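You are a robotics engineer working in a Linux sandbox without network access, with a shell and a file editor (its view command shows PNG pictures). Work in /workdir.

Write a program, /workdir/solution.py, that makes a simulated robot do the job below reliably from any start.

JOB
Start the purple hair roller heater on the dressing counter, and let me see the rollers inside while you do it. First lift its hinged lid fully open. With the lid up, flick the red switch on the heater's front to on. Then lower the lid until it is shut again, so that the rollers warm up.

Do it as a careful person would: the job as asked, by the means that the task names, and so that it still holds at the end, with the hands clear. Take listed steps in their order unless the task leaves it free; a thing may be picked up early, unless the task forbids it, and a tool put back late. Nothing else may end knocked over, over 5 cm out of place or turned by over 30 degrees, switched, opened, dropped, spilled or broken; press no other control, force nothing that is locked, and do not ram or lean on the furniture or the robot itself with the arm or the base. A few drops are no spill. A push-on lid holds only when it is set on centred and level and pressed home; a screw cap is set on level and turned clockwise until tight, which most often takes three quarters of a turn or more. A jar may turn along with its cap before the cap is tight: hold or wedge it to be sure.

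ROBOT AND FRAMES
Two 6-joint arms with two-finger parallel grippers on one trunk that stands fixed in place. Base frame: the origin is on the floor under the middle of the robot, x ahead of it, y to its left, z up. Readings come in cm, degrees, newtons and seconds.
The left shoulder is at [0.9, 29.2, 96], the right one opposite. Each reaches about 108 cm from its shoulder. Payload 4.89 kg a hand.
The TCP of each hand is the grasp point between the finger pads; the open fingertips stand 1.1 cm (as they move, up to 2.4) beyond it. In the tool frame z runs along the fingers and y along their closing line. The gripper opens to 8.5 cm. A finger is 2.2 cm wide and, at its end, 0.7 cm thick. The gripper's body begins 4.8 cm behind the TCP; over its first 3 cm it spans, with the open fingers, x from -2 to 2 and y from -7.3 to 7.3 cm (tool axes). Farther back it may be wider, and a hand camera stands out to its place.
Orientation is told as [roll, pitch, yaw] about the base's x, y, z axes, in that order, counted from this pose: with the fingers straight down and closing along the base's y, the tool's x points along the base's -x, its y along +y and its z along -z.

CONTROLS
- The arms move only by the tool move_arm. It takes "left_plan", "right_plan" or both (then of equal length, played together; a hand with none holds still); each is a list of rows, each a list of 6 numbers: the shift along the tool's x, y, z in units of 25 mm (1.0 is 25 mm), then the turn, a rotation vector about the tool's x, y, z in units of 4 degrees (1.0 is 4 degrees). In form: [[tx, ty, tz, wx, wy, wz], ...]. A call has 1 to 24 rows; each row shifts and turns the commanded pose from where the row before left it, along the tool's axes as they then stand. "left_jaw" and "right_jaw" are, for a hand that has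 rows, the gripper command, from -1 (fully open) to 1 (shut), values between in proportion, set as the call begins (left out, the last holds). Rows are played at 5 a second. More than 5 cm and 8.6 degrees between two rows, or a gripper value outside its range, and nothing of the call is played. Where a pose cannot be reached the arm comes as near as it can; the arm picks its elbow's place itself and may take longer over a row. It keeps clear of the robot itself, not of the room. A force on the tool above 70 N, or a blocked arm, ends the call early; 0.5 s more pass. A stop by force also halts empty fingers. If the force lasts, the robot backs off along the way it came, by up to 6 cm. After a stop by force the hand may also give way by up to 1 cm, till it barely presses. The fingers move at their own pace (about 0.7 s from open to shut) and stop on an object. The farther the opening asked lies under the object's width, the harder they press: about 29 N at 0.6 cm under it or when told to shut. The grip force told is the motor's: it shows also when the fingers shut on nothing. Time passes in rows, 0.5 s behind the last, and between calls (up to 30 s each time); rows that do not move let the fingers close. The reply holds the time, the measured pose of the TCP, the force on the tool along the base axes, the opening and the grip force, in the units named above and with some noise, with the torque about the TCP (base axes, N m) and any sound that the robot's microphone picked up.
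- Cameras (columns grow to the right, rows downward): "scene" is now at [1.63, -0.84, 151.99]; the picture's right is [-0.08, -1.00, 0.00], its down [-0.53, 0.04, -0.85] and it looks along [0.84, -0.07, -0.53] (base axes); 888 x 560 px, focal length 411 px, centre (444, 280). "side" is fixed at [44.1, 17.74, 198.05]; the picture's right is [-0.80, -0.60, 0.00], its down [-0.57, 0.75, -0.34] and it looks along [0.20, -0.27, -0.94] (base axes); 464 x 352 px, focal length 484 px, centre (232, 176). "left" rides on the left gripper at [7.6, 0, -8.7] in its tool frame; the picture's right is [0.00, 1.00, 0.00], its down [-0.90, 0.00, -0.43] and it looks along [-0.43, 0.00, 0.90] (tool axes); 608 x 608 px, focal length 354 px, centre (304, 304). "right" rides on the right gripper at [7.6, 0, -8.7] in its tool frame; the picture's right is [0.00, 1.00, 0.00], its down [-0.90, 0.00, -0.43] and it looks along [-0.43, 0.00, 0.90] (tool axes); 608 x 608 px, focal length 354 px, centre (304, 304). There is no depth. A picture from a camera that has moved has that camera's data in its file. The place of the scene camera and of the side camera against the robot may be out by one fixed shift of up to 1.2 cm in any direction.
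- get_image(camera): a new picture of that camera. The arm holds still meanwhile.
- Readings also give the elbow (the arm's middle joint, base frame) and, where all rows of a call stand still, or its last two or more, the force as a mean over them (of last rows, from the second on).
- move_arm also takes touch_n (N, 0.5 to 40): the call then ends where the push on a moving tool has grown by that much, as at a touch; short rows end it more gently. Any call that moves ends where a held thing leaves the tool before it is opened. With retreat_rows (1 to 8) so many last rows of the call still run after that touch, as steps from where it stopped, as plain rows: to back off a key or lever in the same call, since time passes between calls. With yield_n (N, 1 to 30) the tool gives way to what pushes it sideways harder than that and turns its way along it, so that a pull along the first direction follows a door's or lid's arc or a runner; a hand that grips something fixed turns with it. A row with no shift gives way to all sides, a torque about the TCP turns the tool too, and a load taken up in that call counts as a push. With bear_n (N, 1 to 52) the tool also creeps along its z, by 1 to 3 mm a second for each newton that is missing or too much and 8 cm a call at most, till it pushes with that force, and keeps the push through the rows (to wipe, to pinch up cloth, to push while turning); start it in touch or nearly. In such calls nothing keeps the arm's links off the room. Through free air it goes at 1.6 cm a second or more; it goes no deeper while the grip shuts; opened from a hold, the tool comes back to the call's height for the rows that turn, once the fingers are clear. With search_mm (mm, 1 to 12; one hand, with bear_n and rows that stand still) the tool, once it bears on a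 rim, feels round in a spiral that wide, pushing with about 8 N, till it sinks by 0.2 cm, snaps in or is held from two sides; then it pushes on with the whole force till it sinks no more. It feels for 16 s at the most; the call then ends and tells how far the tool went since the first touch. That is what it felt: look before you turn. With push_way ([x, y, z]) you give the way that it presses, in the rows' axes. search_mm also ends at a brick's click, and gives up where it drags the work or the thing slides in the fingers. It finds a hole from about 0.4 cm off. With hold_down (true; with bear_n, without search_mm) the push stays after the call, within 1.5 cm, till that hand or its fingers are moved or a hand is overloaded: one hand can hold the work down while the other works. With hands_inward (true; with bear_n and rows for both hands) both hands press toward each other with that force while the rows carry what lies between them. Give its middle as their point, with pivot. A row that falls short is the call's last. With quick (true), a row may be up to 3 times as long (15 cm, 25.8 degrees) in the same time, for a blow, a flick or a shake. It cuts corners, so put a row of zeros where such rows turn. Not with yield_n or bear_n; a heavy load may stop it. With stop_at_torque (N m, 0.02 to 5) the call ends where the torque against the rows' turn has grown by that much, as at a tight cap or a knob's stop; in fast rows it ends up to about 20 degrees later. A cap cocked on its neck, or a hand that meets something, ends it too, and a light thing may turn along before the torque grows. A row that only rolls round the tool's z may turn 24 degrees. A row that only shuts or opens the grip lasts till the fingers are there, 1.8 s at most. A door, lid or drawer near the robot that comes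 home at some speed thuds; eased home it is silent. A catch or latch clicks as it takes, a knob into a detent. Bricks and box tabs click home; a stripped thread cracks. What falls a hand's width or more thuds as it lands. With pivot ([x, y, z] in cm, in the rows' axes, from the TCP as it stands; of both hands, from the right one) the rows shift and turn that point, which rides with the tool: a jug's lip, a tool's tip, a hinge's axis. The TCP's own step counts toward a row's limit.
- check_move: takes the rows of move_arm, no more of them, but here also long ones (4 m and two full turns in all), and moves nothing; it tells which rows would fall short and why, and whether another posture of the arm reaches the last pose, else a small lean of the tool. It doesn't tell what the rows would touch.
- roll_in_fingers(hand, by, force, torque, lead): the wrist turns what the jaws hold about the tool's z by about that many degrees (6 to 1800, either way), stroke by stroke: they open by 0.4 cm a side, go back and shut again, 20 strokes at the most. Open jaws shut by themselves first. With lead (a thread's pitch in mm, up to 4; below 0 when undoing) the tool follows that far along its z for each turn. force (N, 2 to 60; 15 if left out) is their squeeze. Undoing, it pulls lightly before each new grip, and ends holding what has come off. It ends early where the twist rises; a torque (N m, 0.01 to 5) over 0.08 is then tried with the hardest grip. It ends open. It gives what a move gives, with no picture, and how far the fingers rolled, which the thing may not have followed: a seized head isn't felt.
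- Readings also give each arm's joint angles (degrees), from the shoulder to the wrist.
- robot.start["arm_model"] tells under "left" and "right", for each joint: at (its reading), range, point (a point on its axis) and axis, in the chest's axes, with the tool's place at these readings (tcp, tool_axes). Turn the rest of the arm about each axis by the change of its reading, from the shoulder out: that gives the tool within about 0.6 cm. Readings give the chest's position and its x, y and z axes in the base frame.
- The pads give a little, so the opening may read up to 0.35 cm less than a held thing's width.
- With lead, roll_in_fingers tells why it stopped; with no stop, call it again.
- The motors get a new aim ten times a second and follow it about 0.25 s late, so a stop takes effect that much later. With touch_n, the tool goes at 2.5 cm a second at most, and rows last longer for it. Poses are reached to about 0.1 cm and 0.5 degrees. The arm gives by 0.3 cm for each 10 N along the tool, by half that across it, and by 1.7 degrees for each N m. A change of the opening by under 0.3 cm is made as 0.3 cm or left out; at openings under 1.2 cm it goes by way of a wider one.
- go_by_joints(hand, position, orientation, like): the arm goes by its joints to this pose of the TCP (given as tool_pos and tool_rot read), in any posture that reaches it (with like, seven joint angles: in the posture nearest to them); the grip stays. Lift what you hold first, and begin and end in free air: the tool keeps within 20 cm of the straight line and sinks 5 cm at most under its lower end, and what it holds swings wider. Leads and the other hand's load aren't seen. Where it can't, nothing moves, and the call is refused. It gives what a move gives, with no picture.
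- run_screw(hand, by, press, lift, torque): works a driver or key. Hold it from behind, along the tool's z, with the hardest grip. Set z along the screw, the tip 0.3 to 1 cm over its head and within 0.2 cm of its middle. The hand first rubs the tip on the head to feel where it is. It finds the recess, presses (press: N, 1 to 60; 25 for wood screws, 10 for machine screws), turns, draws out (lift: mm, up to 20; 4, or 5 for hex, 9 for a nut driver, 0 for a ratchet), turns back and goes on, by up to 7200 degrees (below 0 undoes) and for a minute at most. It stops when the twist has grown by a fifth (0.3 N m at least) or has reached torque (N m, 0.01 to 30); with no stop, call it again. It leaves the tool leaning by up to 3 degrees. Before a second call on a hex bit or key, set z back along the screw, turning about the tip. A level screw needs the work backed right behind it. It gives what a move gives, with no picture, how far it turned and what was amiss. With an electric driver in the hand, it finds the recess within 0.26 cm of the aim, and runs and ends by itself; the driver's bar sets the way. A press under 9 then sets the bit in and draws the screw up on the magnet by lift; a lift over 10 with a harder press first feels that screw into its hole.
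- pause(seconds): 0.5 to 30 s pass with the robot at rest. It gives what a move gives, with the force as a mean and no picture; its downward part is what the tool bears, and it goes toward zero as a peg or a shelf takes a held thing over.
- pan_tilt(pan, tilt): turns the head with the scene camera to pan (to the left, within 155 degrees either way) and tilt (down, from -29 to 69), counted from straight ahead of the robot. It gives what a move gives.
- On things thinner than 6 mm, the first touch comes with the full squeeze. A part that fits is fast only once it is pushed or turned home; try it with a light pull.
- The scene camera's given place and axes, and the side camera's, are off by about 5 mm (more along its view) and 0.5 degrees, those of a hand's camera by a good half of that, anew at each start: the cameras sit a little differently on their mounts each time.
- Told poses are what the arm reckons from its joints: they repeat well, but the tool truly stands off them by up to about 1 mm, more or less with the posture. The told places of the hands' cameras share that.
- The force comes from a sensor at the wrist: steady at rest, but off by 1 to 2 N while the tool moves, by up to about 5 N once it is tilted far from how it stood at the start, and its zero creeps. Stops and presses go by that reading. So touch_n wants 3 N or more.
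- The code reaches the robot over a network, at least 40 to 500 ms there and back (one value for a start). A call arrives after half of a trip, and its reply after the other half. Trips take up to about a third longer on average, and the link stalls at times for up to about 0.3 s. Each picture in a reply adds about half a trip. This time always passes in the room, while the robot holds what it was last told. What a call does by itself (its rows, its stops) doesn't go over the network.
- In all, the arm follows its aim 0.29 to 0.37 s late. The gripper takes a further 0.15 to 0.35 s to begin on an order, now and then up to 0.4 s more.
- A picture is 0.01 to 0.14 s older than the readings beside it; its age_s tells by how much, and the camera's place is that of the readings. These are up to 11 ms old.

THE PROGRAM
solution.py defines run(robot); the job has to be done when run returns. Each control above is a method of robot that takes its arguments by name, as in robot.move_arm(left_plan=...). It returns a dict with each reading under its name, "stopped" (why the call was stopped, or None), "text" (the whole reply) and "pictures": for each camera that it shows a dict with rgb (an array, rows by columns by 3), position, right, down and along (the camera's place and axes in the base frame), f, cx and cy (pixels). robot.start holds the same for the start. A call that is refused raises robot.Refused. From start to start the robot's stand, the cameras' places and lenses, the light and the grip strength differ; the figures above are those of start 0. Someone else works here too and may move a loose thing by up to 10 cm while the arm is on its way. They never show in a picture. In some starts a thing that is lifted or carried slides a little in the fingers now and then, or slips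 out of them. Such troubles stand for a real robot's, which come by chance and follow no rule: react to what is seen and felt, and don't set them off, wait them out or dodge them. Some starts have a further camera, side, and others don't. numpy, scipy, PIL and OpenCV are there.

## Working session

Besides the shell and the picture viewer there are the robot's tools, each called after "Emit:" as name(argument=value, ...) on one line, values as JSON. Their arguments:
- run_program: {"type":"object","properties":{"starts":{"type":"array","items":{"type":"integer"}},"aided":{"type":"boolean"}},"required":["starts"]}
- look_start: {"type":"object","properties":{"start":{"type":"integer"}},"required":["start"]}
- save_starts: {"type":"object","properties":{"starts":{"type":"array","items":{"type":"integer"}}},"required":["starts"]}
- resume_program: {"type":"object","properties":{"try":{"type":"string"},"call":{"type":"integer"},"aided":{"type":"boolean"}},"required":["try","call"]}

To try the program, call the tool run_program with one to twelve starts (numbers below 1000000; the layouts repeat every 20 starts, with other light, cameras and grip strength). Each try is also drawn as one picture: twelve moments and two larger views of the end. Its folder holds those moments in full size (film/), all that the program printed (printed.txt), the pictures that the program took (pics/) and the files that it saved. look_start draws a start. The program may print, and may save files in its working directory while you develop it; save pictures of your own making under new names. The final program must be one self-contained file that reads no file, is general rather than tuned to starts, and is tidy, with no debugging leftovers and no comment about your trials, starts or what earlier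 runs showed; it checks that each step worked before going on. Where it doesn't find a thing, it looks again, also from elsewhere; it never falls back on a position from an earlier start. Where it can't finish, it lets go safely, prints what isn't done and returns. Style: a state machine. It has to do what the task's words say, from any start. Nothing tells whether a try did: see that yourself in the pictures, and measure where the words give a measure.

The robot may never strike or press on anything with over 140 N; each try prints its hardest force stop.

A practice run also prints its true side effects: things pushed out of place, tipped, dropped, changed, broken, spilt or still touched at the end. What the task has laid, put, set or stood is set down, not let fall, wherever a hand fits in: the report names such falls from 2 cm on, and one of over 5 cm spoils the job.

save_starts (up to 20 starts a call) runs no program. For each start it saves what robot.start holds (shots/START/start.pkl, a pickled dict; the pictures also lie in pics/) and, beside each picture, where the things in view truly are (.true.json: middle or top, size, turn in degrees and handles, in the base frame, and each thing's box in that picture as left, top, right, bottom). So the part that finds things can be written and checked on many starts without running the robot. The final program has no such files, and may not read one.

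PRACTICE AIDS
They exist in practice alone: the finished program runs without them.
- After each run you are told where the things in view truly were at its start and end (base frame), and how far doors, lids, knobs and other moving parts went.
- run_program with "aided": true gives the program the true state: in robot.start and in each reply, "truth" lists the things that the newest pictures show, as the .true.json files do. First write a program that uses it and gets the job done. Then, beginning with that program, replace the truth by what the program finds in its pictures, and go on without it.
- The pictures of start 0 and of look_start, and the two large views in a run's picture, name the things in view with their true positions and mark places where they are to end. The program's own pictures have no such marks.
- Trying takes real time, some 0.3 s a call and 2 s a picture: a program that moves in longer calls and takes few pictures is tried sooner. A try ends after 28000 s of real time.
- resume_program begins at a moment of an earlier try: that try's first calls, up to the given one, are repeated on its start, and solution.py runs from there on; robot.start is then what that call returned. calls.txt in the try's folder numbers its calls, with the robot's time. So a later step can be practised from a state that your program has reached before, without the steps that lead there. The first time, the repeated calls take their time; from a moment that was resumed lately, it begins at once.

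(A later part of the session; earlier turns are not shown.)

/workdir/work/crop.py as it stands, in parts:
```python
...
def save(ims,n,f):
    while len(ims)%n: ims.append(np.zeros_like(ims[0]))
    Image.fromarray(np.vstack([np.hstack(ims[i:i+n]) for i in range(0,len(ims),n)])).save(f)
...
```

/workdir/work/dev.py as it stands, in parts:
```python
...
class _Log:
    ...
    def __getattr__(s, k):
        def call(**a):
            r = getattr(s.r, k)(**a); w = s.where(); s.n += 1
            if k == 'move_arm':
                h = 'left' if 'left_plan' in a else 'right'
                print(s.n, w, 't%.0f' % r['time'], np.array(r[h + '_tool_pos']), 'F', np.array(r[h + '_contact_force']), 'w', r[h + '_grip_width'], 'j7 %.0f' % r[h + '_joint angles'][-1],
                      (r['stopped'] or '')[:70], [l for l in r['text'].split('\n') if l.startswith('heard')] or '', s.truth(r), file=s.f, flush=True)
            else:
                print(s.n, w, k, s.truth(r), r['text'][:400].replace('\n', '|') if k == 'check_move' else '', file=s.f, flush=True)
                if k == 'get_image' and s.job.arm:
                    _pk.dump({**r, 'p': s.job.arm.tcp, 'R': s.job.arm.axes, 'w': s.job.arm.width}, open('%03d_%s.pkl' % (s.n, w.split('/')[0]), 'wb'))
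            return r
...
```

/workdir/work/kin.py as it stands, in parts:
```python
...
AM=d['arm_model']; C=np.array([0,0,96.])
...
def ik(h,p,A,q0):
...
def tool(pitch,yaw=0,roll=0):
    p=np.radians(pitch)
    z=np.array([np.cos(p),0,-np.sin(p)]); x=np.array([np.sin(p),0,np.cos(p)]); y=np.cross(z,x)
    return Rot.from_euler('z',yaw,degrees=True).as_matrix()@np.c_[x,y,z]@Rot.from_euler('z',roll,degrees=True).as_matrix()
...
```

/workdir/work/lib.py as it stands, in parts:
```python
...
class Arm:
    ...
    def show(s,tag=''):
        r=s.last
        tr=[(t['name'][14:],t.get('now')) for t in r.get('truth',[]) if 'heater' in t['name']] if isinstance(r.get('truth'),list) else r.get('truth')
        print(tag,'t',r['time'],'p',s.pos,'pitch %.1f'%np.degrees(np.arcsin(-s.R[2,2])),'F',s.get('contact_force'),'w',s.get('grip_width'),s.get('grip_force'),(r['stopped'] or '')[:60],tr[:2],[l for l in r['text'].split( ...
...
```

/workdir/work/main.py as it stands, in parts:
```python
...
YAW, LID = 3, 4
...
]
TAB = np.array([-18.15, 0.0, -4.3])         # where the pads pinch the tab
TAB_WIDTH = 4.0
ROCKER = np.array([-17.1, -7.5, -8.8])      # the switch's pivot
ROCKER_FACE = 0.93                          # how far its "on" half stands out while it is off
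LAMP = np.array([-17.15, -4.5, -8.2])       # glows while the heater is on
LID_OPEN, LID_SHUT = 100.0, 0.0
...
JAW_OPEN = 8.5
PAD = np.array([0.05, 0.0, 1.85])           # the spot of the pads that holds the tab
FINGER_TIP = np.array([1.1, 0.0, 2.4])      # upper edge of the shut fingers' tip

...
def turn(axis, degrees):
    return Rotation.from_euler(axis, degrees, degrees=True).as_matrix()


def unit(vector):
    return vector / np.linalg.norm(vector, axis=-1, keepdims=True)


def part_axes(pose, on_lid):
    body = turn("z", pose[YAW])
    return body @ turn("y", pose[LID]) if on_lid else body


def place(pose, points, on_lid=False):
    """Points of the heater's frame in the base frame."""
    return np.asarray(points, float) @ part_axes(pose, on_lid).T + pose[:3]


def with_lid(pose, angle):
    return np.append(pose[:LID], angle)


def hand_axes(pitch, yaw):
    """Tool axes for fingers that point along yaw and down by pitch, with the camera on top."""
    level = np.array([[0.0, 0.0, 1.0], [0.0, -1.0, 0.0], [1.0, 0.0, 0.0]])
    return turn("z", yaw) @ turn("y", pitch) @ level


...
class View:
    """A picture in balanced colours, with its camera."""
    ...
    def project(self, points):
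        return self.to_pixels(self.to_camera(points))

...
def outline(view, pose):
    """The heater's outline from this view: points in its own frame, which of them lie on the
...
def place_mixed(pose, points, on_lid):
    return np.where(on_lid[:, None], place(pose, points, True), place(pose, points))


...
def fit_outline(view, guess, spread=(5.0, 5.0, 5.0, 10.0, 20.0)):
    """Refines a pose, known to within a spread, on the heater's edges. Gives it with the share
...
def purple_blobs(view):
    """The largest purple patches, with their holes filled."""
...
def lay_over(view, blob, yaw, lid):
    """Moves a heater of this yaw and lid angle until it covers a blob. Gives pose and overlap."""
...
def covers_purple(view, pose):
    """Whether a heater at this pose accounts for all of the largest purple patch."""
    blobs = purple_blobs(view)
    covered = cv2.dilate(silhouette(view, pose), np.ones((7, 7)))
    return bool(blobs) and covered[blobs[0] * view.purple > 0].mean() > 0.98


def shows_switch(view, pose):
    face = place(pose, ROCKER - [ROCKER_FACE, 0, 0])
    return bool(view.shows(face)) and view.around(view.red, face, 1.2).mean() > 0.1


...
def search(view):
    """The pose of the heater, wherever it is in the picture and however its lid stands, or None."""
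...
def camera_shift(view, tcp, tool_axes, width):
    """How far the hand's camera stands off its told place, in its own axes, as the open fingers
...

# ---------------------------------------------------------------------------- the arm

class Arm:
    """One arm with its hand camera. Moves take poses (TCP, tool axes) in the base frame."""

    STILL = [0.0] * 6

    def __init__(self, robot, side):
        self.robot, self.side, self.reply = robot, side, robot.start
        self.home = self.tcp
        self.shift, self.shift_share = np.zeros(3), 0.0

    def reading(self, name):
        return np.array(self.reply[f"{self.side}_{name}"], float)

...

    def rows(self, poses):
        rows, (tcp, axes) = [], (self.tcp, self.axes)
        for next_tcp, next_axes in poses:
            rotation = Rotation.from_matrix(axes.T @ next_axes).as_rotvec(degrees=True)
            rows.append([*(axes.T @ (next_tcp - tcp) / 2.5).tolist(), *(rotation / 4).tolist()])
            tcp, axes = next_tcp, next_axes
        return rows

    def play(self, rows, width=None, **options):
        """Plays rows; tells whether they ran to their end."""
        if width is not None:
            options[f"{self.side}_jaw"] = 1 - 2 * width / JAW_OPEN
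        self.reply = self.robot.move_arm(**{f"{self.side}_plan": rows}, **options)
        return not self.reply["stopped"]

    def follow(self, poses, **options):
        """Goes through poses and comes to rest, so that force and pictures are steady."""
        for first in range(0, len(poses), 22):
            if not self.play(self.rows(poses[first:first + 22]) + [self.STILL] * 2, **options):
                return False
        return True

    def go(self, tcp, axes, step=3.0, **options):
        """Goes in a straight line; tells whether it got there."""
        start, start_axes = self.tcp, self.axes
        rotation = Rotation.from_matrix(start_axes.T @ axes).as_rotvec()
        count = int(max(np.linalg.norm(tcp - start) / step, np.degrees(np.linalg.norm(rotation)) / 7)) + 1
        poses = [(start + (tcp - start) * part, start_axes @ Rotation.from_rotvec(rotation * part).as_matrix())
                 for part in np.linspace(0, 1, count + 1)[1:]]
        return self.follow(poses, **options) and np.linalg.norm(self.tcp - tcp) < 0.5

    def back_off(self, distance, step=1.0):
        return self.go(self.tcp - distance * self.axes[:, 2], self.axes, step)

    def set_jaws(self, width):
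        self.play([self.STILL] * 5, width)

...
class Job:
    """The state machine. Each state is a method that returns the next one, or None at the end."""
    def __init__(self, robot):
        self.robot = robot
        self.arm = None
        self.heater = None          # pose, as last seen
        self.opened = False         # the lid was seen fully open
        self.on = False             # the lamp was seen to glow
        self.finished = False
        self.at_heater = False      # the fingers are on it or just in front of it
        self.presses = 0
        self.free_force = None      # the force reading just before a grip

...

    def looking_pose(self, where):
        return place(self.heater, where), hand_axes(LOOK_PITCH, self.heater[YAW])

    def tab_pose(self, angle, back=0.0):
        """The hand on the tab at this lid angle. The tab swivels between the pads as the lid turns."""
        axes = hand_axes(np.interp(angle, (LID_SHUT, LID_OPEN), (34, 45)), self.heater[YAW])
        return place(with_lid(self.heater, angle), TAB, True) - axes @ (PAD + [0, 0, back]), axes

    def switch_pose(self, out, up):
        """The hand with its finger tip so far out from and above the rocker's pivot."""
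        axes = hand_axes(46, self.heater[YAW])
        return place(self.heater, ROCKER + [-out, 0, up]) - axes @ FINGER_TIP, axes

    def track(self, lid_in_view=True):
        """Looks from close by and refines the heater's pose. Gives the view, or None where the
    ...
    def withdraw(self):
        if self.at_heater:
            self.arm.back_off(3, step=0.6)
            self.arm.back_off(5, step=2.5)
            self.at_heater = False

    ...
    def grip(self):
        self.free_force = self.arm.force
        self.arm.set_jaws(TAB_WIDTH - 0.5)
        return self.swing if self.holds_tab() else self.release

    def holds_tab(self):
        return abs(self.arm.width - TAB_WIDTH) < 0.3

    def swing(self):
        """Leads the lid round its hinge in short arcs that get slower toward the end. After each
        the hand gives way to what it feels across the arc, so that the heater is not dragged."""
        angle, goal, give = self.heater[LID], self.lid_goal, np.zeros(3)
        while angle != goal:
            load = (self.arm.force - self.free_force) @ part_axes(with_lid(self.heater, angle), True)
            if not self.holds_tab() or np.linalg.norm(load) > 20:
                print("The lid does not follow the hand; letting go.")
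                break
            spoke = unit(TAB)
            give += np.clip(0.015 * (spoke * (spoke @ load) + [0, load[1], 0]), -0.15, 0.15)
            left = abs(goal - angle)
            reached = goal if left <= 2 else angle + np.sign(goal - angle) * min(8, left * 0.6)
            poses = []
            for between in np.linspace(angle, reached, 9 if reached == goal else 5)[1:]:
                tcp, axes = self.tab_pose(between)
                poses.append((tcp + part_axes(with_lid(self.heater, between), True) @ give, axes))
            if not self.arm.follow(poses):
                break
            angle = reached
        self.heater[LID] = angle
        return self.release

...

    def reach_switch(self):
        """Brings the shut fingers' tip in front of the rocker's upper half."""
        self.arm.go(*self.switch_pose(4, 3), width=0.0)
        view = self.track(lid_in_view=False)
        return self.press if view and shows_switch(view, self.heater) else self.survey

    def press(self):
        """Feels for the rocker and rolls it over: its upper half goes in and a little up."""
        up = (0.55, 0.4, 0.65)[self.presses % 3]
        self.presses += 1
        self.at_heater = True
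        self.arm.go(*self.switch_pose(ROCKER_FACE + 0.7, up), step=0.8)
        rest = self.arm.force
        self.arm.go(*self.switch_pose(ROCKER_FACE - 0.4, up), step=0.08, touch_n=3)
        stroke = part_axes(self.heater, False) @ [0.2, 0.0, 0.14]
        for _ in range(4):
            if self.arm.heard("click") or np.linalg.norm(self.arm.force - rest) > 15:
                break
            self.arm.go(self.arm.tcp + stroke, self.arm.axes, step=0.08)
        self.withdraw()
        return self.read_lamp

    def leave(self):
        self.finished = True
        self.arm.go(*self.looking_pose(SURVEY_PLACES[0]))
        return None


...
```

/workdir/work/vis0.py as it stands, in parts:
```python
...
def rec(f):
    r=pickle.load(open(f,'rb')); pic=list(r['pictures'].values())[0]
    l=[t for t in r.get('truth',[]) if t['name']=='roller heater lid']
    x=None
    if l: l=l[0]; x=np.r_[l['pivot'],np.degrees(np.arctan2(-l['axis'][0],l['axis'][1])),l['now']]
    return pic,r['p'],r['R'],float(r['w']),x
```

```bash
cd /workdir; python3 - <<'E'
s=open('work/main.py').read()
def rep(a,b):
    global s
    assert s.count(a)==1,(s.count(a),a)
    s=s.replace(a,b)
rep("TAB = np.array([-18.15, 0.0, -4.3]) ","TAB = np.array([-18.25, 0.0, -4.3]) ")
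rep("PAD = np.array([0.05, 0.0, 1.85])  ","PAD = np.array([-0.15, 0.0, 1.87]) ")
rep('''ROCKER_FACE = 0.93                          # how far its "on" half stands out while it is off
''','''ROCKER_FACE = 0.8                           # how far it stands out
ROCKER_WIDTH = 1.4
ROCKER_THROW = 22.0                         # a little short of its whole way from off to on
''')
rep("# upper edge of the shut fingers' tip","# upper corner of the nearly shut fingers' ends")
a=s.index("    def rows(self, poses):"); b=s.index("    def play(self")
s=s[:a]+s[b:]
rep('''# ---------------------------------------------------------------------------- the arm
''','''# ---------------------------------------------------------------------------- the arm

def rows_through(poses):
    """Rows for move_arm that lead from the first pose through the others."""
    rows = []
    for (tcp, axes), (next_tcp, next_axes) in zip(poses, poses[1:]):
        rotation = Rotation.from_matrix(axes.T @ next_axes).as_rotvec(degrees=True)
        rows.append([*(axes.T @ (next_tcp - tcp) / 2.5).tolist(), *(rotation / 4).tolist()])
    return rows

''')
rep('''        """Goes through poses and comes to rest, so that force and pictures are steady."""
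        for first in range(0, len(poses), 22):
            if not self.play(self.rows(poses[first:first + 22]) + [self.STILL] * 2, **options):
                return False
        return True
''','''        """Goes from the first pose through the others and comes to rest for steady readings."""
        rows = rows_through(poses)
        return all(self.play(rows[first:first + 22] + [self.STILL] * 2, **options)
                   for first in range(0, len(rows), 22))
''')
rep("for part in np.linspace(0, 1, count + 1)[1:]]","for part in np.linspace(0, 1, count + 1)]")
rep('''    def switch_pose(self, out, up):
        """The hand with its finger tip so far out from and above the rocker's pivot."""
        axes = hand_axes(46, self.heater[YAW])
        return place(self.heater, ROCKER + [-out, 0, up]) - axes @ FINGER_TIP, axes
''','''    def switch_pose(self, out, up=0.0, tilt=0.0):
        """The hand with its finger tips so far out from and above the rocker's pivot, and then
        tilted about it."""
        axes = hand_axes(45 + tilt, self.heater[YAW])
        return place(self.heater, ROCKER + turn("y", tilt) @ [-out, 0, up]) - axes @ FINGER_TIP, axes
''')
rep('''    def tab_pose(self, angle, back=0.0):''','''    def tab_pose(self, angle, back=0.0, give=0.0):''')
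rep("TAB, True) - axes","TAB + give, True) - axes")
a=s.index("        angle, goal, give = self.heater[LID]"); b=s.index("        self.heater[LID] = angle")
s=s[:a]+'''        angle, goal, give, spoke = self.heater[LID], self.lid_goal, np.zeros(3), unit(TAB)
        while angle != goal:
            load = (self.arm.force - self.free_force) @ part_axes(with_lid(self.heater, angle), True)
            if not self.holds(TAB_WIDTH) or np.linalg.norm(load) > 20:
                print("The lid does not follow the hand; letting go.")
                break
            left = abs(goal - angle)
            next_angle = goal if left <= 2 else angle + np.sign(goal - angle) * min(8, left * 0.6)
            next_give = give + np.clip(0.015 * (spoke * (spoke @ load) + [0, load[1], 0]), -0.15, 0.15)
            count = 9 if next_angle == goal else 5
            arc = zip(np.linspace(angle, next_angle, count), np.linspace(give, next_give, count))
            if not self.arm.follow([self.tab_pose(a, give=g) for a, g in arc]):
                break
            angle, give = next_angle, next_give
'''+s[b:]
rep('''        return self.swing if self.holds_tab() else self.release

    def holds_tab(self):
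        return abs(self.arm.width - TAB_WIDTH) < 0.3
''','''        return self.swing if self.holds(TAB_WIDTH) else self.release
''')
rep('''    def looking_pose(self''','''    def holds(self, width):
        return abs(self.arm.width - width) < 0.4

    def looking_pose(self''')
a=s.index("    def reach_switch(self):"); b=s.index("    def leave(self):")
s=s[:a]+'''    def reach_switch(self):
        """Brings the finger tips to both sides of the rocker, looking again on the way."""
        self.arm.go(*self.switch_pose(4, 3), width=ROCKER_WIDTH + 1.6)
        view = self.track(lid_in_view=False)
        if not (view and shows_switch(view, self.heater)):
            return self.survey
        self.at_heater = True
        self.arm.go(*self.switch_pose(ROCKER_FACE + 0.8), step=0.8)
        self.arm.go(*self.switch_pose(0.1), step=0.15, touch_n=3)
        return self.flick

    def flick(self):
        """Pinches the rocker and tips it over about its pivot. A push would shove the loose
        heater away before a stiff switch gave in."""
        self.arm.set_jaws(0.0)
        if self.holds(ROCKER_WIDTH):
            self.arm.follow([self.switch_pose(0.1, tilt=tilt) for tilt in np.linspace(0, ROCKER_THROW, 9)])
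        self.arm.set_jaws(ROCKER_WIDTH + 1.6)
        self.withdraw()
        return self.read_lamp

'''+s[b:]
rep("        self.presses = 0\n","")
open('work/main.py','w').write(s)
d=open('work/dev.py').read()
d=d.replace("'w', r[h + '_grip_width'],","'Ty', r[h + '_ft_torque'][1], 'w', r[h + '_grip_width'], r[h + '_grip_force'],")
open('work/dev.py','w').write(d)
E
cat work/main.py work/dev.py > solution.py; cd work; python3 - <<'E'
from kin import *
np.set_printoptions(precision=1,suppress=True,linewidth=150)
q0=np.array(AM['left']['at']); q0[6]-=180
for p in ([73.5,2.5,97],[73.5,-2.5,97],[83.5,-2.5,97],[73.5,-12.5,97],[73.5,12.5,97],[58.5,-2.5,97]):
    for pi in (45,67):
        q,e=ik('left',np.array(p),tool(pi),q0); print(p,pi,q,round(e,2))
E
```

```text
[73.5, 2.5, 97] 45 [  26.    34.3    0.    92.9  169.1  108.1 -161. ] 0.0
[73.5, 2.5, 97] 67 [  23.2   33.8    0.    79.7  134.8   98.9 -158.4] 0.0
[73.5, -2.5, 97] 45 [  30.    37.6    0.    86.7  165.2  110.7 -157.8] 0.0
[73.5, -2.5, 97] 67 [  26.9   37.6    0.    73.3  131.6  100.2 -154.9] 0.0
[83.5, -2.5, 97] 45 [  26.1   47.3    0.    69.   158.3  108.1 -160.9] 0.0
[83.5, -2.5, 97] 67 [  23.7   49.8    0.    51.7  122.7   99.  -158. ] 0.0
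[73.5, -12.5, 97] 45 [  36.9   45.5    0.    71.7  155.8  115.1 -152.1] 0.0
[73.5, -12.5, 97] 67 [  33.5   46.7    0.    56.8  123.   102.5 -148.6] 0.0
[73.5, 12.5, 97] 45 [  17.1   28.6    0.   103.1  175.4  102.  -167.7] 0.0
[73.5, 12.5, 97] 67 [  15.1   27.6    0.    89.9  139.9   95.8 -166.1] 0.0
[58.5, -2.5, 97] 45 [  37.9   25.7    0.   106.6  170.6  115.7 -151.2] 0.0
[58.5, -2.5, 97] 67 [  33.5   23.3    0.    95.9  138.7  102.4 -148.7] 0.0
```

Emit:
run_program(starts=[30,20], aided=true)

```text
start 30: the program ran to its end; ended at 297 s after 139 calls; force stops 0; side effects: none; picture: runs/010_start30/film.png
truly, at the start (base frame, cm): roller heater lid middle [81.4, 10.0, 102.7], turned to -0.0 degrees (shut 0.0, open 100.0); roller heater switch middle [74.1, 2.5, 94.9], turned to -12.0 degrees (shut -12.0, open 12.0)
truly, at the end (base frame, cm): roller heater lid middle [81.5, 10.0, 102.7], turned to -0.0 degrees (shut 0.0, open 100.0); roller heater switch middle [74.2, 2.5, 95.1], turned to 12.0 degrees (shut -12.0, open 12.0); green hot roller middle [66.0, 10.0, 94.4], turned 0.0 degrees; yellow hot roller middle [66.0, 17.0, 94.4], turned -30.0 degrees; roller heater middle [83.1, 10.0, 97.2], turned -90.0 degrees; wax tin bail middle [60.0, -20.5, 96.8], turned to 90.0 degrees (shut 90.0, open 0.0)
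truly, parts that move: roller heater lid turns from 0 (shut) to 100 (open) degrees: -0 at the start, -0 to 100 on the way, -0 at the end; roller heater switch turns from -12 (shut) to 12 (open) degrees: -12 at the start, -12 to 12 on the way, 12 at the end; wax tin bail turns from 90 (shut) to 0 (open) degrees: 90 at the start, 90 to 90 on the way, 90 at the end; wax warmer dial turns from 0 (shut) to 140 (open) degrees: 0 at the start, 0 to 0 on the way, 0 at the end; curlers drawer slides from 0 (shut) to 350 (open) mm: 0 at the start, 0 to 0 on the way, 0 at the end
The lid stands at 0.2 degrees.
The lid stands at 99.9 degrees.
The lamp is off.
The lamp is off.
The lamp is off.
The lamp is off.
The lamp is off.
The lamp is off.
The lamp is off.
The lamp is on.
The lid stands at 99.8 degrees.
The lid stands at 0.2 degrees.
The lamp is on.
Done: the lid was opened, the heater switched on and the lid shut again.

start 20: the program ran to its end; ended at 155 s after 76 calls; force stops 1, the hardest at 94 N; side effects: none; picture: runs/010_start20/film.png
truly, at the start (base frame, cm): roller heater lid middle [76.4, 5.0, 102.7], turned to -0.0 degrees (shut 0.0, open 100.0); roller heater switch middle [69.1, -2.5, 94.9], turned to -12.0 degrees (shut -12.0, open 12.0); wax tin bail middle [55.0, -25.5, 96.8], turned to 90.0 degrees (shut 90.0, open 0.0)
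truly, at the end (base frame, cm): roller heater lid middle [76.8, 4.9, 102.7], turned to -0.0 degrees (shut 0.0, open 100.0); roller heater switch middle [69.6, -2.7, 95.1], turned to 12.0 degrees (shut -12.0, open 12.0); green hot roller middle [61.0, 5.0, 94.4], turned 0.0 degrees; yellow hot roller middle [61.0, 12.0, 94.4], turned -30.0 degrees; wax tin bail middle [55.0, -25.5, 96.8], turned to 90.0 degrees (shut 90.0, open 0.0); roller heater middle [78.4, 4.9, 97.2], turned -89.0 degrees
truly, parts that move: roller heater lid turns from 0 (shut) to 100 (open) degrees: -0 at the start, -0 to 100 on the way, -0 at the end; roller heater switch turns from -12 (shut) to 12 (open) degrees: -12 at the start, -12 to 12 on the way, 12 at the end; wax tin bail turns from 90 (shut) to 0 (open) degrees: 90 at the start, 90 to 90 on the way, 90 at the end; wax warmer dial turns from 0 (shut) to 140 (open) degrees: 0 at the start, 0 to 0 on the way, 0 at the end; curlers drawer slides from 0 (shut) to 350 (open) mm: 0 at the start, 0 to 0 on the way, 0 at the end
The lid stands at 0.1 degrees.
The lid stands at 257.6 degrees.
The lid stands at 99.4 degrees.
The lamp is off.
The lamp is on.
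The lid stands at 99.5 degrees.
The lid stands at 0.2 degrees.
The lamp is on.
Done: the lid was opened, the heater switched on and the lid shut again.
```

```bash
cd /workdir; cat > work/show.sh <<'E'
#!/bin/bash
# show.sh dir pattern
sed 's/  */ /g; s/\[ /[/g; s/ \]/]/g; s/ err.*//; s/ j7 -[0-9]*//; s/(left hand): the force on the tool changed by as muc//' $1/log.txt | grep -E "$2" | cut -c1-200
E
chmod +x work/show.sh; work/show.sh runs/010_start30 "swing|grip|switch|flick|release"; work/show.sh runs/010_start20 "switch|flick"
```

```text
11 grip t22 [71.9 10.03 100.66] F [-3.7 -0.5 0.6] Ty -0.2 w 4.0 16.0 T[91.6 10. 103.8 -0. -0.] sw-12.0 tilt0
12 swing t24 [71.5 10.01 103.17] F [-1. -0.8 -0.8] Ty -0.1 w 4.0 15.6 T[91.6 10. 103.8 -0. 7.7] sw-12.0 tilt0
13 swing t26 [71.45 9.99 105.86] F [-5.5 2.8 -0.6] Ty -0.08 w 4.0 16.2 T[91.6 10. 103.8 -0. 15.9] sw-12.0 tilt0
14 swing t28 [71.77 10.01 108.48] F [-1.9 1. -0.3] Ty -0.14 w 4.0 15.7 T[91.6 10. 103.8 -0. 23.9] sw-12.0 tilt0
15 swing t30 [72.43 10. 111.04] F [-2.3 1.5 0.7] Ty -0.11 w 4.0 15.8 T[91.6 10. 103.8 -0. 32.] sw-12.0 tilt0
16 swing t32 [73.45 10.01 113.51] F [-0.7 3.1 -0.4] Ty -0.18 w 4.0 16.2 T[91.6 10. 103.8 -0. 40.1] sw-12.0 tilt0
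17 swing t34 [74.82 9.99 115.78] F [-1.4 3.9 -1.6] Ty -0.12 w 4.0 16.3 T[91.6 10. 103.8 -0. 48.1] sw-12.0 tilt0
18 swing t36 [76.46 10.02 117.81] F [-1.5 2.3 -1.8] Ty -0.11 w 4.0 15.8 T[91.6 10. 103.8 -0. 56.1] sw-12.0 tilt0
19 swing t39 [78.43 10. 119.66] F [-2.1 3.9 -1.4] Ty -0.19 w 4.0 16.1 T[91.6 10. 103.8 -0. 64.2] sw-12.0 tilt0
20 swing t41 [80.57 10. 121.18] F [-2.6 4.5 -1.3] Ty -0.18 w 4.0 15.9 T[91.6 10. 103.8 -0. 72.2] sw-12.0 tilt0
21 swing t43 [82.93 10. 122.4] F [-2.2 2.6 0.] Ty -0.38 w 4.0 16.0 T[91.6 10. 103.8 -0. 80.2] sw-12.0 tilt0
22 swing t45 [85.42 9.98 123.25] F [-3.1 4.2 -0.5] Ty -0.09 w 4.0 15.9 T[91.6 10. 103.8 -0. 88.2] sw-12.0 tilt0
23 swing t47 [87.71 9.99 123.74] F [-2.8 3.6 -0.2] Ty -0.15 w 4.0 15.6 T[91.6 10. 103.8 -0. 95.3] sw-12.0 tilt0
24 swing t49 [88.69 10. 123.88] F [-2.3 5. 0.8] Ty -0.14 w 4.0 15.8 T[91.6 10. 103.8 -0. 98.3] sw-12.0 tilt0
25 swing t52 [89.26 9.98 123.91] F [-4.7 6.6 0.1] Ty -0.07 w 4.0 15.6 T[91.6 10. 103.8 -0. 100.] sw-12.0 tilt0
26 release t54 [89.29 9.89 123.91] F [-2.5 2.6 0.8] Ty -0.2 w 6.56 0.0 T[91.6 10. 103.8 -0. 100.] sw-12.0 tilt0
33 reach_switch t68 [68.01 2.73 98.9] F [-2.1 2.8 0.8] Ty -0.15 w 2.97 0.0 T[91.6 10. 103.8 -0. 100.] sw-12.0 tilt0
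34 reach_switch/track get_image T[91.6 10. 103.8 -0. 100.] sw-12.0 tilt0
35 reach_switch t71 [70.53 2.54 95.86] F [-2.5 2.8 1.] Ty -0.18 w 2.97 0.2 T[91.6 10. 103.8 -0. 100.] sw-12.0 tilt0
36 reach_switch t74 [72. 2.53 95.79] F [-2.4 3.1 1.2] Ty -0.12 w 2.97 0.1 T[91.6 10. 103.8 -0. 100.] sw-12.0 tilt0
37 flick t77 [72. 2.55 95.81] F [-2.3 3.4 1.6] Ty -0.13 w 1.41 26.6 T[91.6 10. 103.8 -0. 100.] sw-12.0 tilt0
38 flick t80 [72.53 2.53 96.53] F [-3.6 1.8 -3.5] Ty -0.34 w 1.41 26.6 T[91.6 10. 103.8 -0. 100.] sw-10.8 tilt0
39 flick t82 [72.55 2.51 96.65] F [-1.9 2.5 -0.2] Ty -0.28 w 2.97 0.1 T[91.6 10. 103.8 -0. 100.] sw-12.0 tilt0
40 flick/withdraw t85 [71.35 2.54 99.38] F [-1.4 1.8 0.2] Ty -0.2 w 2.97 0.1 T[91.6 10. 103.8 -0. 100.] sw-12.0 tilt0
41 flick/withdraw t87 [69.37 2.57 104.04] F [-1.3 1.7 0.] Ty -0.2 w 2.97 0.0 T[91.6 10. 103.8 -0. 100.] sw-12.0 tilt0
44 reach_switch t92 [68.03 2.66 98.8] F [-1.8 2.4 1.3] Ty -0.09 w 2.97 0.0 T[91.6 10. 103.8 -0. 100.] sw-12.0 tilt0
45 reach_switch/track get_image T[91.6 10. 103.8 -0. 100.] sw-12.0 tilt0
46 reach_switch t95 [70.53 2.53 95.87] F [-2.1 2.5 1.] Ty -0.15 w 2.97 0.1 T[91.6 10. 103.8 -0. 100.] sw-12.0 tilt0
47 reach_switch t98 [71.91 2.55 95.91] F [-2.7 2.6 0.9] Ty -0.2 w 2.97 0.0 T[91.6 10. 103.8 -0. 100.] sw-12.0 tilt0
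48 flick t100 [71.91 2.54 95.91] F [-2.8 2.4 0.8] Ty -0.18 w 1.41 26.3 T[91.6 10. 103.8 -0. 100.] sw-12.0 tilt0
49 flick t103 [72.41 2.53 96.68] F [-2.4 1. -2.6] Ty -0.2 w 1.41 26.7 T[91.6 10. 103.8 -0. 100.] sw-7.1 tilt0
50 flick t106 [72.46 2.53 96.75] F [-1.8 1.7 0.2] Ty -0.25 w 2.97 0.1 T[91.6 10. 103.8 -0. 100.] sw-11.9 tilt0
51 flick/withdraw t108 [71.3 2.53 99.48] F [-0.9 1.8 0.2] Ty -0.13 w 2.97 0.0 T[91.6 10. 103.8 -0. 100.] sw-11.9 tilt0
52 flick/withdraw t110 [69.33 2.55 104.08] F [-1.4 1.6 0.3] Ty -0.16 w 2.97 0.2 T[91.6 10. 103.8 -0. 100.] sw-11.9 tilt0
55 reach_switch t115 [68.06 2.72 98.8] F [-2.1 3. 0.9] Ty -0.13 w 2.99 0.0 T[91.6 10. 103.8 -0. 100.] sw-11.9 tilt0
56 reach_switch/track get_image T[91.6 10. 103.8 -0. 100.] sw-11.9 tilt0
57 reach_switch t118 [70.48 2.54 95.87] F [-2.1 2.8 0.7] Ty -0.18 w 2.99 0.1 T[91.6 10. 103.8 -0. 100.] sw-11.9 tilt0
58 reach_switch t121 [72.03 2.46 95.94] F [-2.6 2.8 1.] Ty -0.18 w 2.99 0.0 T[91.6 10. 103.8 -0. 100.] sw-11.9 tilt0
59 flick t124 [72.05 2.51 95.98] F [-5.4 3.1 2.3] Ty -0.13 w 1.41 26.8 T[91.7 10. 103.8 -0. 100.] sw-11.9 tilt0
60 flick t127 [72.59 2.53 96.69] F [-4.2 1.2 -1.6] Ty -0.24 w 1.41 27.3 T[91.7 10. 103.8 -0. 100.] sw-10.8 tilt0
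61 flick t129 [72.6 2.53 96.81] F [-1.2 2.5 0.1] Ty -0.15 w 2.97 0.1 T[91.7 10. 103.8 -0. 100.] sw-12.0 tilt0
62 flick/withdraw t132 [71.44 2.5 99.54] F [-1.6 1.5 -0.1] Ty -0.22 w 2.97 0.0 T[91.7 10. 103.8 -0. 100.] sw-12.0 tilt0
63 flick/withdraw t133 [69.45 2.54 104.13] F [-1.3 1.9 -0.1] Ty -0.2 w 2.97 0.0 T[91.7 10. 103.8 -0. 100.] sw-12.0 tilt0
66 reach_switch t138 [68.19 2.67 98.76] F [-2.4 2.8 0.5] Ty -0.22 w 3.04 0.0 T[91.7 10. 103.8 -0. 100.] sw-12.0 tilt0
67 reach_switch/track get_image T[91.7 10. 103.8 -0. 100.] sw-12.0 tilt0
68 reach_switch t141 [70.48 2.5 95.91] F [-1.9 2.5 0.7] Ty -0.14 w 3.04 0.0 T[91.7 10. 103.8 -0. 100.] sw-12.0 tilt0
69 reach_switch t145 [72.02 2.47 95.91] F [-2.4 3. 0.3] Ty -0.25 w 3.04 0.2 T[91.7 10. 103.8 -0. 100.] sw-12.0 tilt0
70 flick t147 [72.02 2.5 95.92] F [-2.6 5. 0.7] Ty -0.23 w 1.41 26.4 T[91.7 10. 103.8 -0. 100.] sw-12.0 tilt0
71 flick t150 [72.59 2.47 96.62] F [-4.3 0.5 -3.9] Ty -0.21 w 1.41 26.7 T[91.7 10. 103.8 -0. 100.] sw-10.8 tilt0
72 flick t153 [72.59 2.47 96.62] F [-1.9 1.7 0.] Ty -0.24 w 2.97 0.0 T[91.7 10. 103.8 -0. 100.] sw-12.0 tilt0
73 flick/withdraw t155 [71.45 2.47 99.56] F [-0.6 2. -0.1] Ty -0.1 w 2.97 0.2 T[91.7 10. 103.8 -0. 100.] sw-12.0 tilt0
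74 flick/withdraw t157 [69.45 2.54 104.17] F [-1.4 1.6 -0.2] Ty -0.2 w 2.97 0.0 T[91.7 10. 103.8 -0. 100.] sw-12.0 tilt0
77 reach_switch t162 [68.01 2.63 98.86] F [-2.1 2.6 0.7] Ty -0.16 w 2.97 0.1 T[91.7 10. 103.8 -0. 100.] sw-12.0 tilt0
78 reach_switch/track get_image T[91.7 10. 103.8 -0. 100.] sw-12.0 tilt0
79 reach_switch t165 [70.63 2.49 95.87] F [-2.6 2. 1.1] Ty -0.17 w 2.97 0.0 T[91.7 10. 103.8 -0. 100.] sw-12.0 tilt0
80 reach_switch t168 [72.03 2.5 95.83] F [-2.2 2.6 0.6] Ty -0.18 w 2.97 0.0 T[91.7 10. 103.8 -0. 100.] sw-12.0 tilt0
81 flick t171 [72.03 2.49 95.85] F [-2. 2.5 0.8] Ty -0.13 w 1.41 26.5 T[91.7 10. 103.8 -0. 100.] sw-12.0 tilt0
82 flick t174 [72.55 2.49 96.59] F [-4.6 0.4 -4.3] Ty -0.19 w 1.41 26.8 T[91.7 10. 103.8 -0. 100.] sw-6.8 tilt0
83 flick t176 [72.55 2.49 96.59] F [-1.5 1.2 -0.5] Ty -0.21 w 2.97 0.0 T[91.7 10. 103.8 -0. 100.] sw-11.9 tilt0
84 flick/withdraw t179 [71.43 2.46 99.56] F [-1.2 1.7 -0.1] Ty -0.17 w 2.97 0.1 T[91.7 10. 103.8 -0. 100.] sw-11.9 tilt0
85 flick/withdraw t181 [69.5 2.43 104.11] F [-2. 1.8 -0.3] Ty -0.28 w 2.97 0.0 T[91.7 10. 103.8 -0. 100.] sw-11.9 tilt0
88 reach_switch t186 [68.14 2.63 98.82] F [-2.4 3. 0.2] Ty -0.23 w 2.99 0.1 T[91.7 10. 103.8 -0. 100.] sw-11.9 tilt0
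89 reach_switch/track get_image T[91.7 10. 103.8 -0. 100.] sw-11.9 tilt0
90 reach_switch t189 [70.6 2.55 95.9] F [-2.3 2.2 0.8] Ty -0.16 w 2.99 0.1 T[91.7 10. 103.8 -0. 100.] sw-11.9 tilt0
91 reach_switch t192 [71.99 2.59 95.89] F [-2.8 2.5 0.6] Ty -0.25 w 2.99 0.2 T[91.7 10. 103.8 -0. 100.] sw-11.9 tilt0
92 flick t194 [72.03 2.48 95.88] F [-3. 3.6 0.7] Ty -0.2 w 1.41 26.6 T[91.7 10. 103.8 -0. 100.] sw-11.9 tilt0
93 flick t197 [72.53 2.49 96.61] F [-4.5 0.7 -4.2] Ty -0.23 w 1.41 26.9 T[91.7 10. 103.8 -0. 100.] sw-10.7 tilt0
94 flick t201 [72.53 2.48 96.61] F [-2. 1.8 -0.4] Ty -0.29 w 2.97 0.0 T[91.7 10. 103.8 -0. 100.] sw-12.0 tilt0
95 flick/withdraw t203 [71.38 2.57 99.55] F [-1.6 1.5 -0.2] Ty -0.21 w 2.97 0.0 T[91.7 10. 103.8 -0. 100.] sw-12.0 tilt0
96 flick/withdraw t205 [69.39 2.47 104.12] F [-1.6 1.9 0.1] Ty -0.21 w 2.97 0.1 T[91.7 10. 103.8 -0. 100.] sw-12.0 tilt0
99 reach_switch t210 [68.15 2.62 98.76] F [-2. 3.1 0.6] Ty -0.18 w 2.97 0.1 T[91.7 10. 103.8 -0. 100.] sw-12.0 tilt0
100 reach_switch/track get_image T[91.7 10. 103.8 -0. 100.] sw-12.0 tilt0
101 reach_switch t213 [70.55 2.44 95.88] F [-2.6 2.3 0.7] Ty -0.23 w 2.97 0.0 T[91.7 10. 103.8 -0. 100.] sw-12.0 tilt0
102 reach_switch t217 [72.1 2.51 95.93] F [-2.7 2.4 0.3] Ty -0.24 w 2.97 0.5 stopped in row 13  T[91.7 10. 103.8 -0. 100.] sw-12.0 tilt0
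103 flick t219 [72.05 2.5 95.95] F [-3.9 1.6 0.6] Ty -0.2 w 1.41 26.6 T[91.7 10. 103.8 -0. 100.] sw-12.0 tilt0
104 flick t222 [72.6 2.5 96.78] F [-4.8 1. 0.3] Ty -0.16 w 1.41 27.1 T[91.7 10. 103.8 -0. 100.] sw6.8 tilt0
105 flick t224 [72.63 2.51 96.79] F [-4.3 0.8 -0.2] Ty -0.23 w 2.97 0.0 ['heard: click'] T[91.7 10. 103.8 -0. 100.] sw11.9 tilt0
106 flick/withdraw t227 [71.47 2.47 99.53] F [-1.5 1.8 0.] Ty -0.21 w 2.97 0.1 T[91.7 10. 103.8 -0. 100.] sw11.9 tilt0
107 flick/withdraw t229 [69.47 2.49 104.13] F [-1.3 1.4 0.8] Ty -0.15 w 2.97 0.1 T[91.7 10. 103.8 -0. 100.] sw11.9 tilt0
117 grip t247 [89.42 9.98 123.92] F [-1.7 0.3 1.1] Ty -0.18 w 4.0 16.3 T[91.7 10. 103.8 -0. 99.9] sw11.9 tilt0
118 swing t249 [86.83 9.99 123.54] F [-0.3 -0.1 0.9] Ty -0.18 w 4.0 16.9 T[91.7 10. 103.8 -0. 91.9] sw12.0 tilt0
119 swing t251 [84.31 9.99 122.84] F [-1.5 2.5 1.6] Ty -0.11 w 4.0 16.5 T[91.7 10. 103.8 -0. 83.8] sw12.0 tilt0
120 swing t254 [81.86 9.99 121.73] F [-0.2 0.1 0.8] Ty -0.15 w 4.0 16.1 T[91.7 10. 103.8 -0. 75.6] sw12.0 tilt0
121 swing t256 [79.63 9.99 120.37] F [0.6 3.1 0.8] Ty -0.16 w 4.0 15.6 T[91.7 10. 103.8 -0. 67.5] sw12.0 tilt0
122 swing t259 [77.59 9.99 118.74] F [1.3 3.6 1.2] Ty -0.13 w 4.0 16.1 T[91.7 10. 103.8 -0. 59.5] sw12.0 tilt0
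123 swing t261 [75.84 9.98 116.83] F [-1. 1.4 0.9] Ty -0.18 w 4.0 16.3 T[91.7 10. 103.8 -0. 51.5] sw12.0 tilt0
124 swing t263 [74.33 10. 114.65] F [-0.3 1.7 1.2] Ty -0.13 w 4.0 16.1 T[91.7 10. 103.8 -0. 43.5] sw12.0 tilt0
125 swing t265 [73.14 10. 112.3] F [1.4 1.2 1.1] Ty -0.18 w 4.0 16.0 T[91.7 10. 103.8 -0. 35.4] sw12.0 tilt0
126 swing t267 [72.3 9.98 109.78] F [0.2 0.7 1.4] Ty -0.09 w 4.0 16.1 T[91.7 10. 103.8 -0. 27.3] sw12.0 tilt0
127 swing t269 [71.79 10. 107.26] F [-2. 2.4 1.4] Ty -0.02 w 4.0 16.0 T[91.7 10. 103.8 -0. 19.4] sw12.0 tilt0
128 swing t271 [71.69 9.99 104.6] F [-1.7 2.5 1.4] Ty -0.13 w 4.0 15.9 T[91.7 10. 103.8 -0. 11.3] sw12.0 tilt0
129 swing t273 [71.88 10. 102.26] F [0.1 2.1 1.5] Ty -0.12 w 4.0 16.3 T[91.7 10. 103.8 -0. 4.1] sw12.0 tilt0
130 swing t276 [72.02 10. 101.37] F [-0.6 2.7 2.1] Ty -0.31 w 4.0 16.4 T[91.7 10. 103.8 -0. 1.3] sw12.0 tilt0
131 swing t279 [72.1 10. 100.97] F [-4.2 2.1 6.] Ty -0.16 w 4.0 15.9 T[91.7 10. 103.8 -0. -0.] sw12.0 tilt0
132 release t282 [72.18 10.04 100.84] F [-2.4 3. 1.1] Ty -0.1 w 6.56 0.1 T[91.7 10. 103.8 -0. -0.] sw12.0 tilt0
36 reach_switch t75 [63.56 -2.79 98.95] F [-4.1 -1. -1.2] Ty -0.56 w 2.96 0.0 T[86.9 5. 103.8 0.57 99.7] sw-12.0 tilt0
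37 reach_switch/track get_image T[86.9 5. 103.8 0.57 99.7] sw-12.0 tilt0
38 reach_switch t78 [65.9 -2.69 95.9] F [-3.8 -1. -1.5] Ty -0.59 w 2.96 0.1 T[86.9 5. 103.8 0.57 99.7] sw-12.0 tilt0
39 reach_switch t81 [67.4 -2.81 95.95] F [-4.1 -0.8 -1.4] Ty -0.63 w 2.96 0.0 T[86.9 5. 103.8 0.57 99.7] sw-12.0 tilt0
40 flick t83 [67.39 -2.79 95.95] F [-4.2 -0.2 -1.5] Ty -0.64 w 1.4 24.5 T[86.9 5. 103.8 0.57 99.7] sw-12.0 tilt0
41 flick t86 [67.95 -2.79 96.79] F [-1.6 -0.8 -2.8] Ty -0.3 w 1.4 25.1 T[86.9 5. 103.8 0.57 99.7] sw6.6 tilt0
42 flick t88 [67.95 -2.8 96.91] F [-2.1 -0.8 -0.7] Ty -0.33 w 2.96 0.0 ['heard: click'] T[86.9 5. 103.8 0.57 99.7] sw11.9 tilt0
43 flick/withdraw t91 [66.79 -2.81 99.6] F [-2.1 -0.3 -0.5] Ty -0.33 w 2.96 0.0 T[86.9 5. 103.8 0.57 99.7] sw11.9 tilt0
44 flick/withdraw t93 [64.81 -2.83 104.19] F [-2. -0.5 -0.6] Ty -0.31 w 2.96 0.1 T[86.9 5. 103.8 0.57 99.7] sw11.9 tilt0
```

```bash
cd /workdir; sed 's/  */ /g; s/\[ /[/g; s/ \]/]/g' runs/010_start20/log.txt | sed -n 26,35p | cut -c1-300; ls runs/010_start20/*.pkl; cat > work/t7.py <<'E'
import sys,pickle,numpy as np,cv2
sys.path.insert(0,'/workdir/work')
import main as M
from vis0 import rec
from PIL import Image
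np.set_printoptions(precision=2,suppress=True,linewidth=170)
pic,p,R,w,x=rec(sys.argv[1]); v=M.View(pic); sh,q=M.camera_shift(v,p,R,w); v.origin+=sh@v.axes; print(x,sh,q)
ims=[pic['rgb'].copy()]
B=M.purple_blobs(v); print([b.sum() for b in B])
im=pic['rgb'].copy()
for b,c in zip(B,([0,127,0],[127,0,0],[0,0,127])): im[b>0]=(im[b>0]*.5+c).astype(np.uint8)
ims.append(im)
for blob in B:
    G=[M.lay_over(v,blob,yaw,lid) for yaw in range(-45,46,15) for lid in range(0,101,20)]; G.sort(key=lambda g:-g[1])
    for g,o in G[:5]:
        y,q=M.fit_outline(v,g); print(g,'%.2f'%o,'->',y,'%.2f'%q,M.shows_switch(v,y),M.covers_purple(v,y))
y=M.search(v); print(y)
im=pic['rgb'].copy()
if y is not None:
    P,L,N=M.outline(v,y)
    for a in v.project(M.place_mixed(y,P,L)): cv2.circle(im,tuple(np.round(a).astype(int)),1,(0,255,0),-1)
ims.append(im)
Image.fromarray(np.hstack(ims)).save('/workdir/work/z.png')
E
python3 work/t7.py runs/010_start20/030_survey.pkl
```

```text
26 release t52 [84.35 4.93 123.78] F [-4.1 -1.3 -1.5] Ty -0.64 w 6.56 0.0 j7 -165 T[86.6 5. 103.8 -0. 99.8] sw-12.0 tilt0 err[0.08 0. 0.01 -0.07 0.2]
27 survey/withdraw t54 [82.24 4.9 125.86] F [-3.8 -1.4 -1.7] Ty -0.61 w 6.56 0.0 j7 -165 T[86.6 5. 103.8 -0. 99.8] sw-12.0 tilt0 err[0.08 0. 0.01 -0.07 0.2]
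28 survey/withdraw t56 [78.66 4.89 129.38] F [-3.8 -1. -1.4] Ty -0.58 w 6.56 0.1 j7 -164 T[86.6 5. 103.8 -0. 99.8] sw-12.0 tilt0 err[0.08 0. 0.01 -0.07 0.2]
29 survey t59 [54.12 4.98 128.7] F [-4.1 -1.1 -1.5] Ty -0.62 w 8.52 0.0 j7 -156 T[86.6 5. 103.8 -0. 99.8] sw-12.0 tilt0 err[0.08 0. 0.01 -0.07 0.2]
30 survey get_image T[86.6 5. 103.8 -0. 99.8] sw-12.0 tilt0 err[0.08 0. 0.01 -0.07 0.2] 
31 reach_tab t65 [83.91 5. 101.02] F [-9.3 -1.7 -0.2] Ty -0.55 w 6.92 1.1 j7 -167 stopped in row 18 (left hand): the force on the tool passed its limit T[86.9 5. 103.8 0.57 99.7] sw-12.0 tilt0 err[-0.17 0.04 0.01 -0.68 157.95]
32 survey t69 [53.8 5.35 128.49] F [-3.9 -1.5 -1.9] Ty -0.63 w 8.52 0.1 j7 -156 T[86.9 5. 103.8 0.57 99.7] sw-12.0 tilt0 err[-0.17 0.04 0.01 -0.68 157.95]
33 survey get_image T[86.9 5. 103.8 0.57 99.7] sw-12.0 tilt0 err[-0.17 0.04 0.01 -0.68 157.95] 
34 read_lamp t72 [58.76 5.02 108.53] F [-4. -1.4 -1.4] Ty -0.59 w 8.52 0.0 j7 -158 T[86.9 5. 103.8 0.57 99.7] sw-12.0 tilt0 err[0.13 -0.02 0.06 -0.44 -0.33]
35 read_lamp/track get_image T[86.9 5. 103.8 0.57 99.7] sw-12.0 tilt0 err[0.13 -0.02 0.06 -0.44 -0.33] 
runs/010_start20/005_survey.pkl
runs/010_start20/007_reach_tab.pkl
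runs/010_start20/009_reach_tab.pkl
runs/010_start20/030_survey.pkl
runs/010_start20/033_survey.pkl
runs/010_start20/035_read_lamp.pkl
runs/010_start20/037_reach_switch.pkl
runs/010_start20/046_read_lamp.pkl
runs/010_start20/048_survey.pkl
runs/010_start20/050_reach_tab.pkl
runs/010_start20/052_reach_tab.pkl
runs/010_start20/073_survey.pkl
runs/010_start20/075_read_lamp.pkl
[ 86.6   5.  103.8  -0.   99.8] [ 0.11 -0.06  0.4 ] 0.9861111111111112
[np.uint64(66462)]
[ 85.47   4.47 113.95 -15.   100.  ] 0.74 -> [ 85.03   6.3  108.58  -0.27  76.16] 0.33 True True
[ 85.43   5.39 113.97  15.   100.  ] 0.74 -> [ 85.01   3.61 108.6   -0.17  72.35] 0.20 False False
[ 85.92   4.92 113.71   0.   100.  ] 0.74 -> [ 83.26   4.66 113.52  -0.22 150.03] 0.15 False True
[ 85.66   5.48 112.28  15.    80.  ] 0.73 -> [ 84.98   3.63 108.67  -0.03  93.65] 0.30 False True
[ 85.71   4.38 112.3  -15.    80.  ] 0.73 -> [ 85.36   6.04 107.64  -0.21 279.34] 0.41 True False
[ 86.76   4.98 103.83  -0.11 257.64]
```

View /workdir/work/z.png

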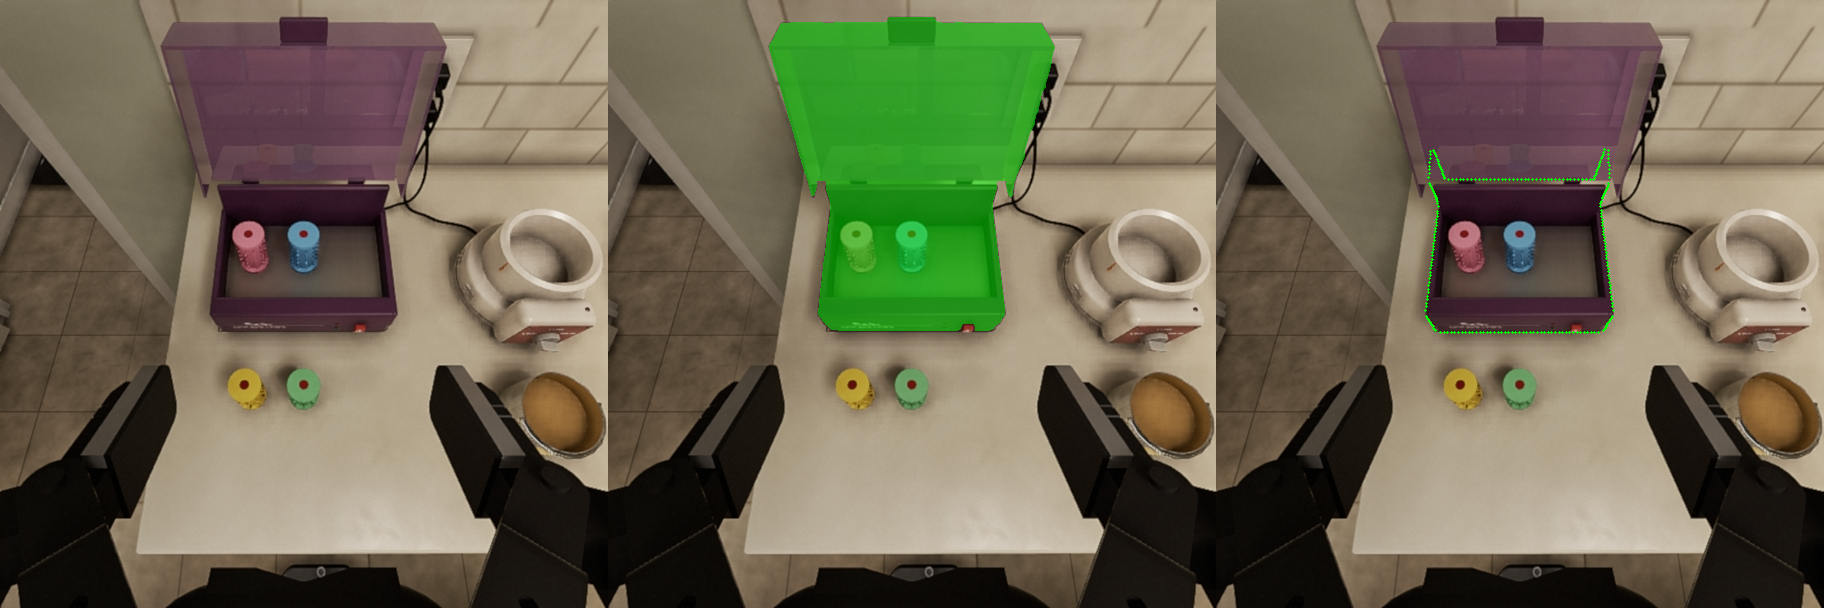

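```bash
cd /workdir; cat > work/e8.py <<'E'

np.set_printoptions(precision=2, suppress=True, linewidth=200)
def run(robot):
    job=Job(robot); arm=job.arm=Arm(robot,'left')
    def truth():
        T={t['name']:t for t in arm.reply['truth']}; l=T['roller heater lid']
        job.heater=np.r_[l['pivot'],np.degrees(np.arctan2(-l['axis'][0],l['axis'][1])),l['now']]
        return T['roller heater switch']['now'],np.array(T['roller heater switch']['pivot'])
    def pose(pitch,out,up,tilt=0):
        axes=hand_axes(pitch+tilt,job.heater[YAW])
        return p0+turn('z',job.heater[YAW])@turn('y',tilt)@[-out,0,up]-axes@FINGER_TIP,axes
    def trial(pitch,out,up,n,width,back=False):
        nonlocal p0
        p0=truth()[1]; t0,t1=(24,0) if back else (0,24)
        arm.go(*pose(pitch+t0,3,1),width=3); arm.go(*pose(pitch,1.6,up,t0),step=.8); ok=arm.go(*pose(pitch,out,up,t0),step=.15,touch_n=4)
        tip=arm.tcp+arm.axes@FINGER_TIP-p0
        F0=arm.force; arm.set_jaws(width); g=arm.reading('grip_force'); w=arm.width
        arm.follow([pose(pitch,out,up,t) for t in np.linspace(t0,t1,n+1)],**({'quick':True} if n<3 else {}))
        s1=truth()[0]; F=arm.force-F0; st=arm.reply['stopped']
        arm.set_jaws(3); s,p=truth()
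        print('back' if back else 'ON  ',pitch,out,up,'rows',n,'tip',tip,ok,'grip',w,g,'held',s1,'F',F,'after',s,'slid',p-p0,st,flush=True)
        arm.back_off(3)
        return s
    p0=None
    for v in ((45,.15,0,3,0),(45,.15,0,1,0),(64,.1,-1,8,0),(64,.1,-1,8,1.2),(64,.1,-1,3,1.2),(64,.25,-.8,8,0),(55,.1,-.5,8,0)):
        if trial(*v)>0:
            for k in range(3):
                if trial(64,.1,-1,3,0,True)<0: break
            else: return
E
cat work/main.py work/e8.py > solution.py
```

```text
(no output)
```

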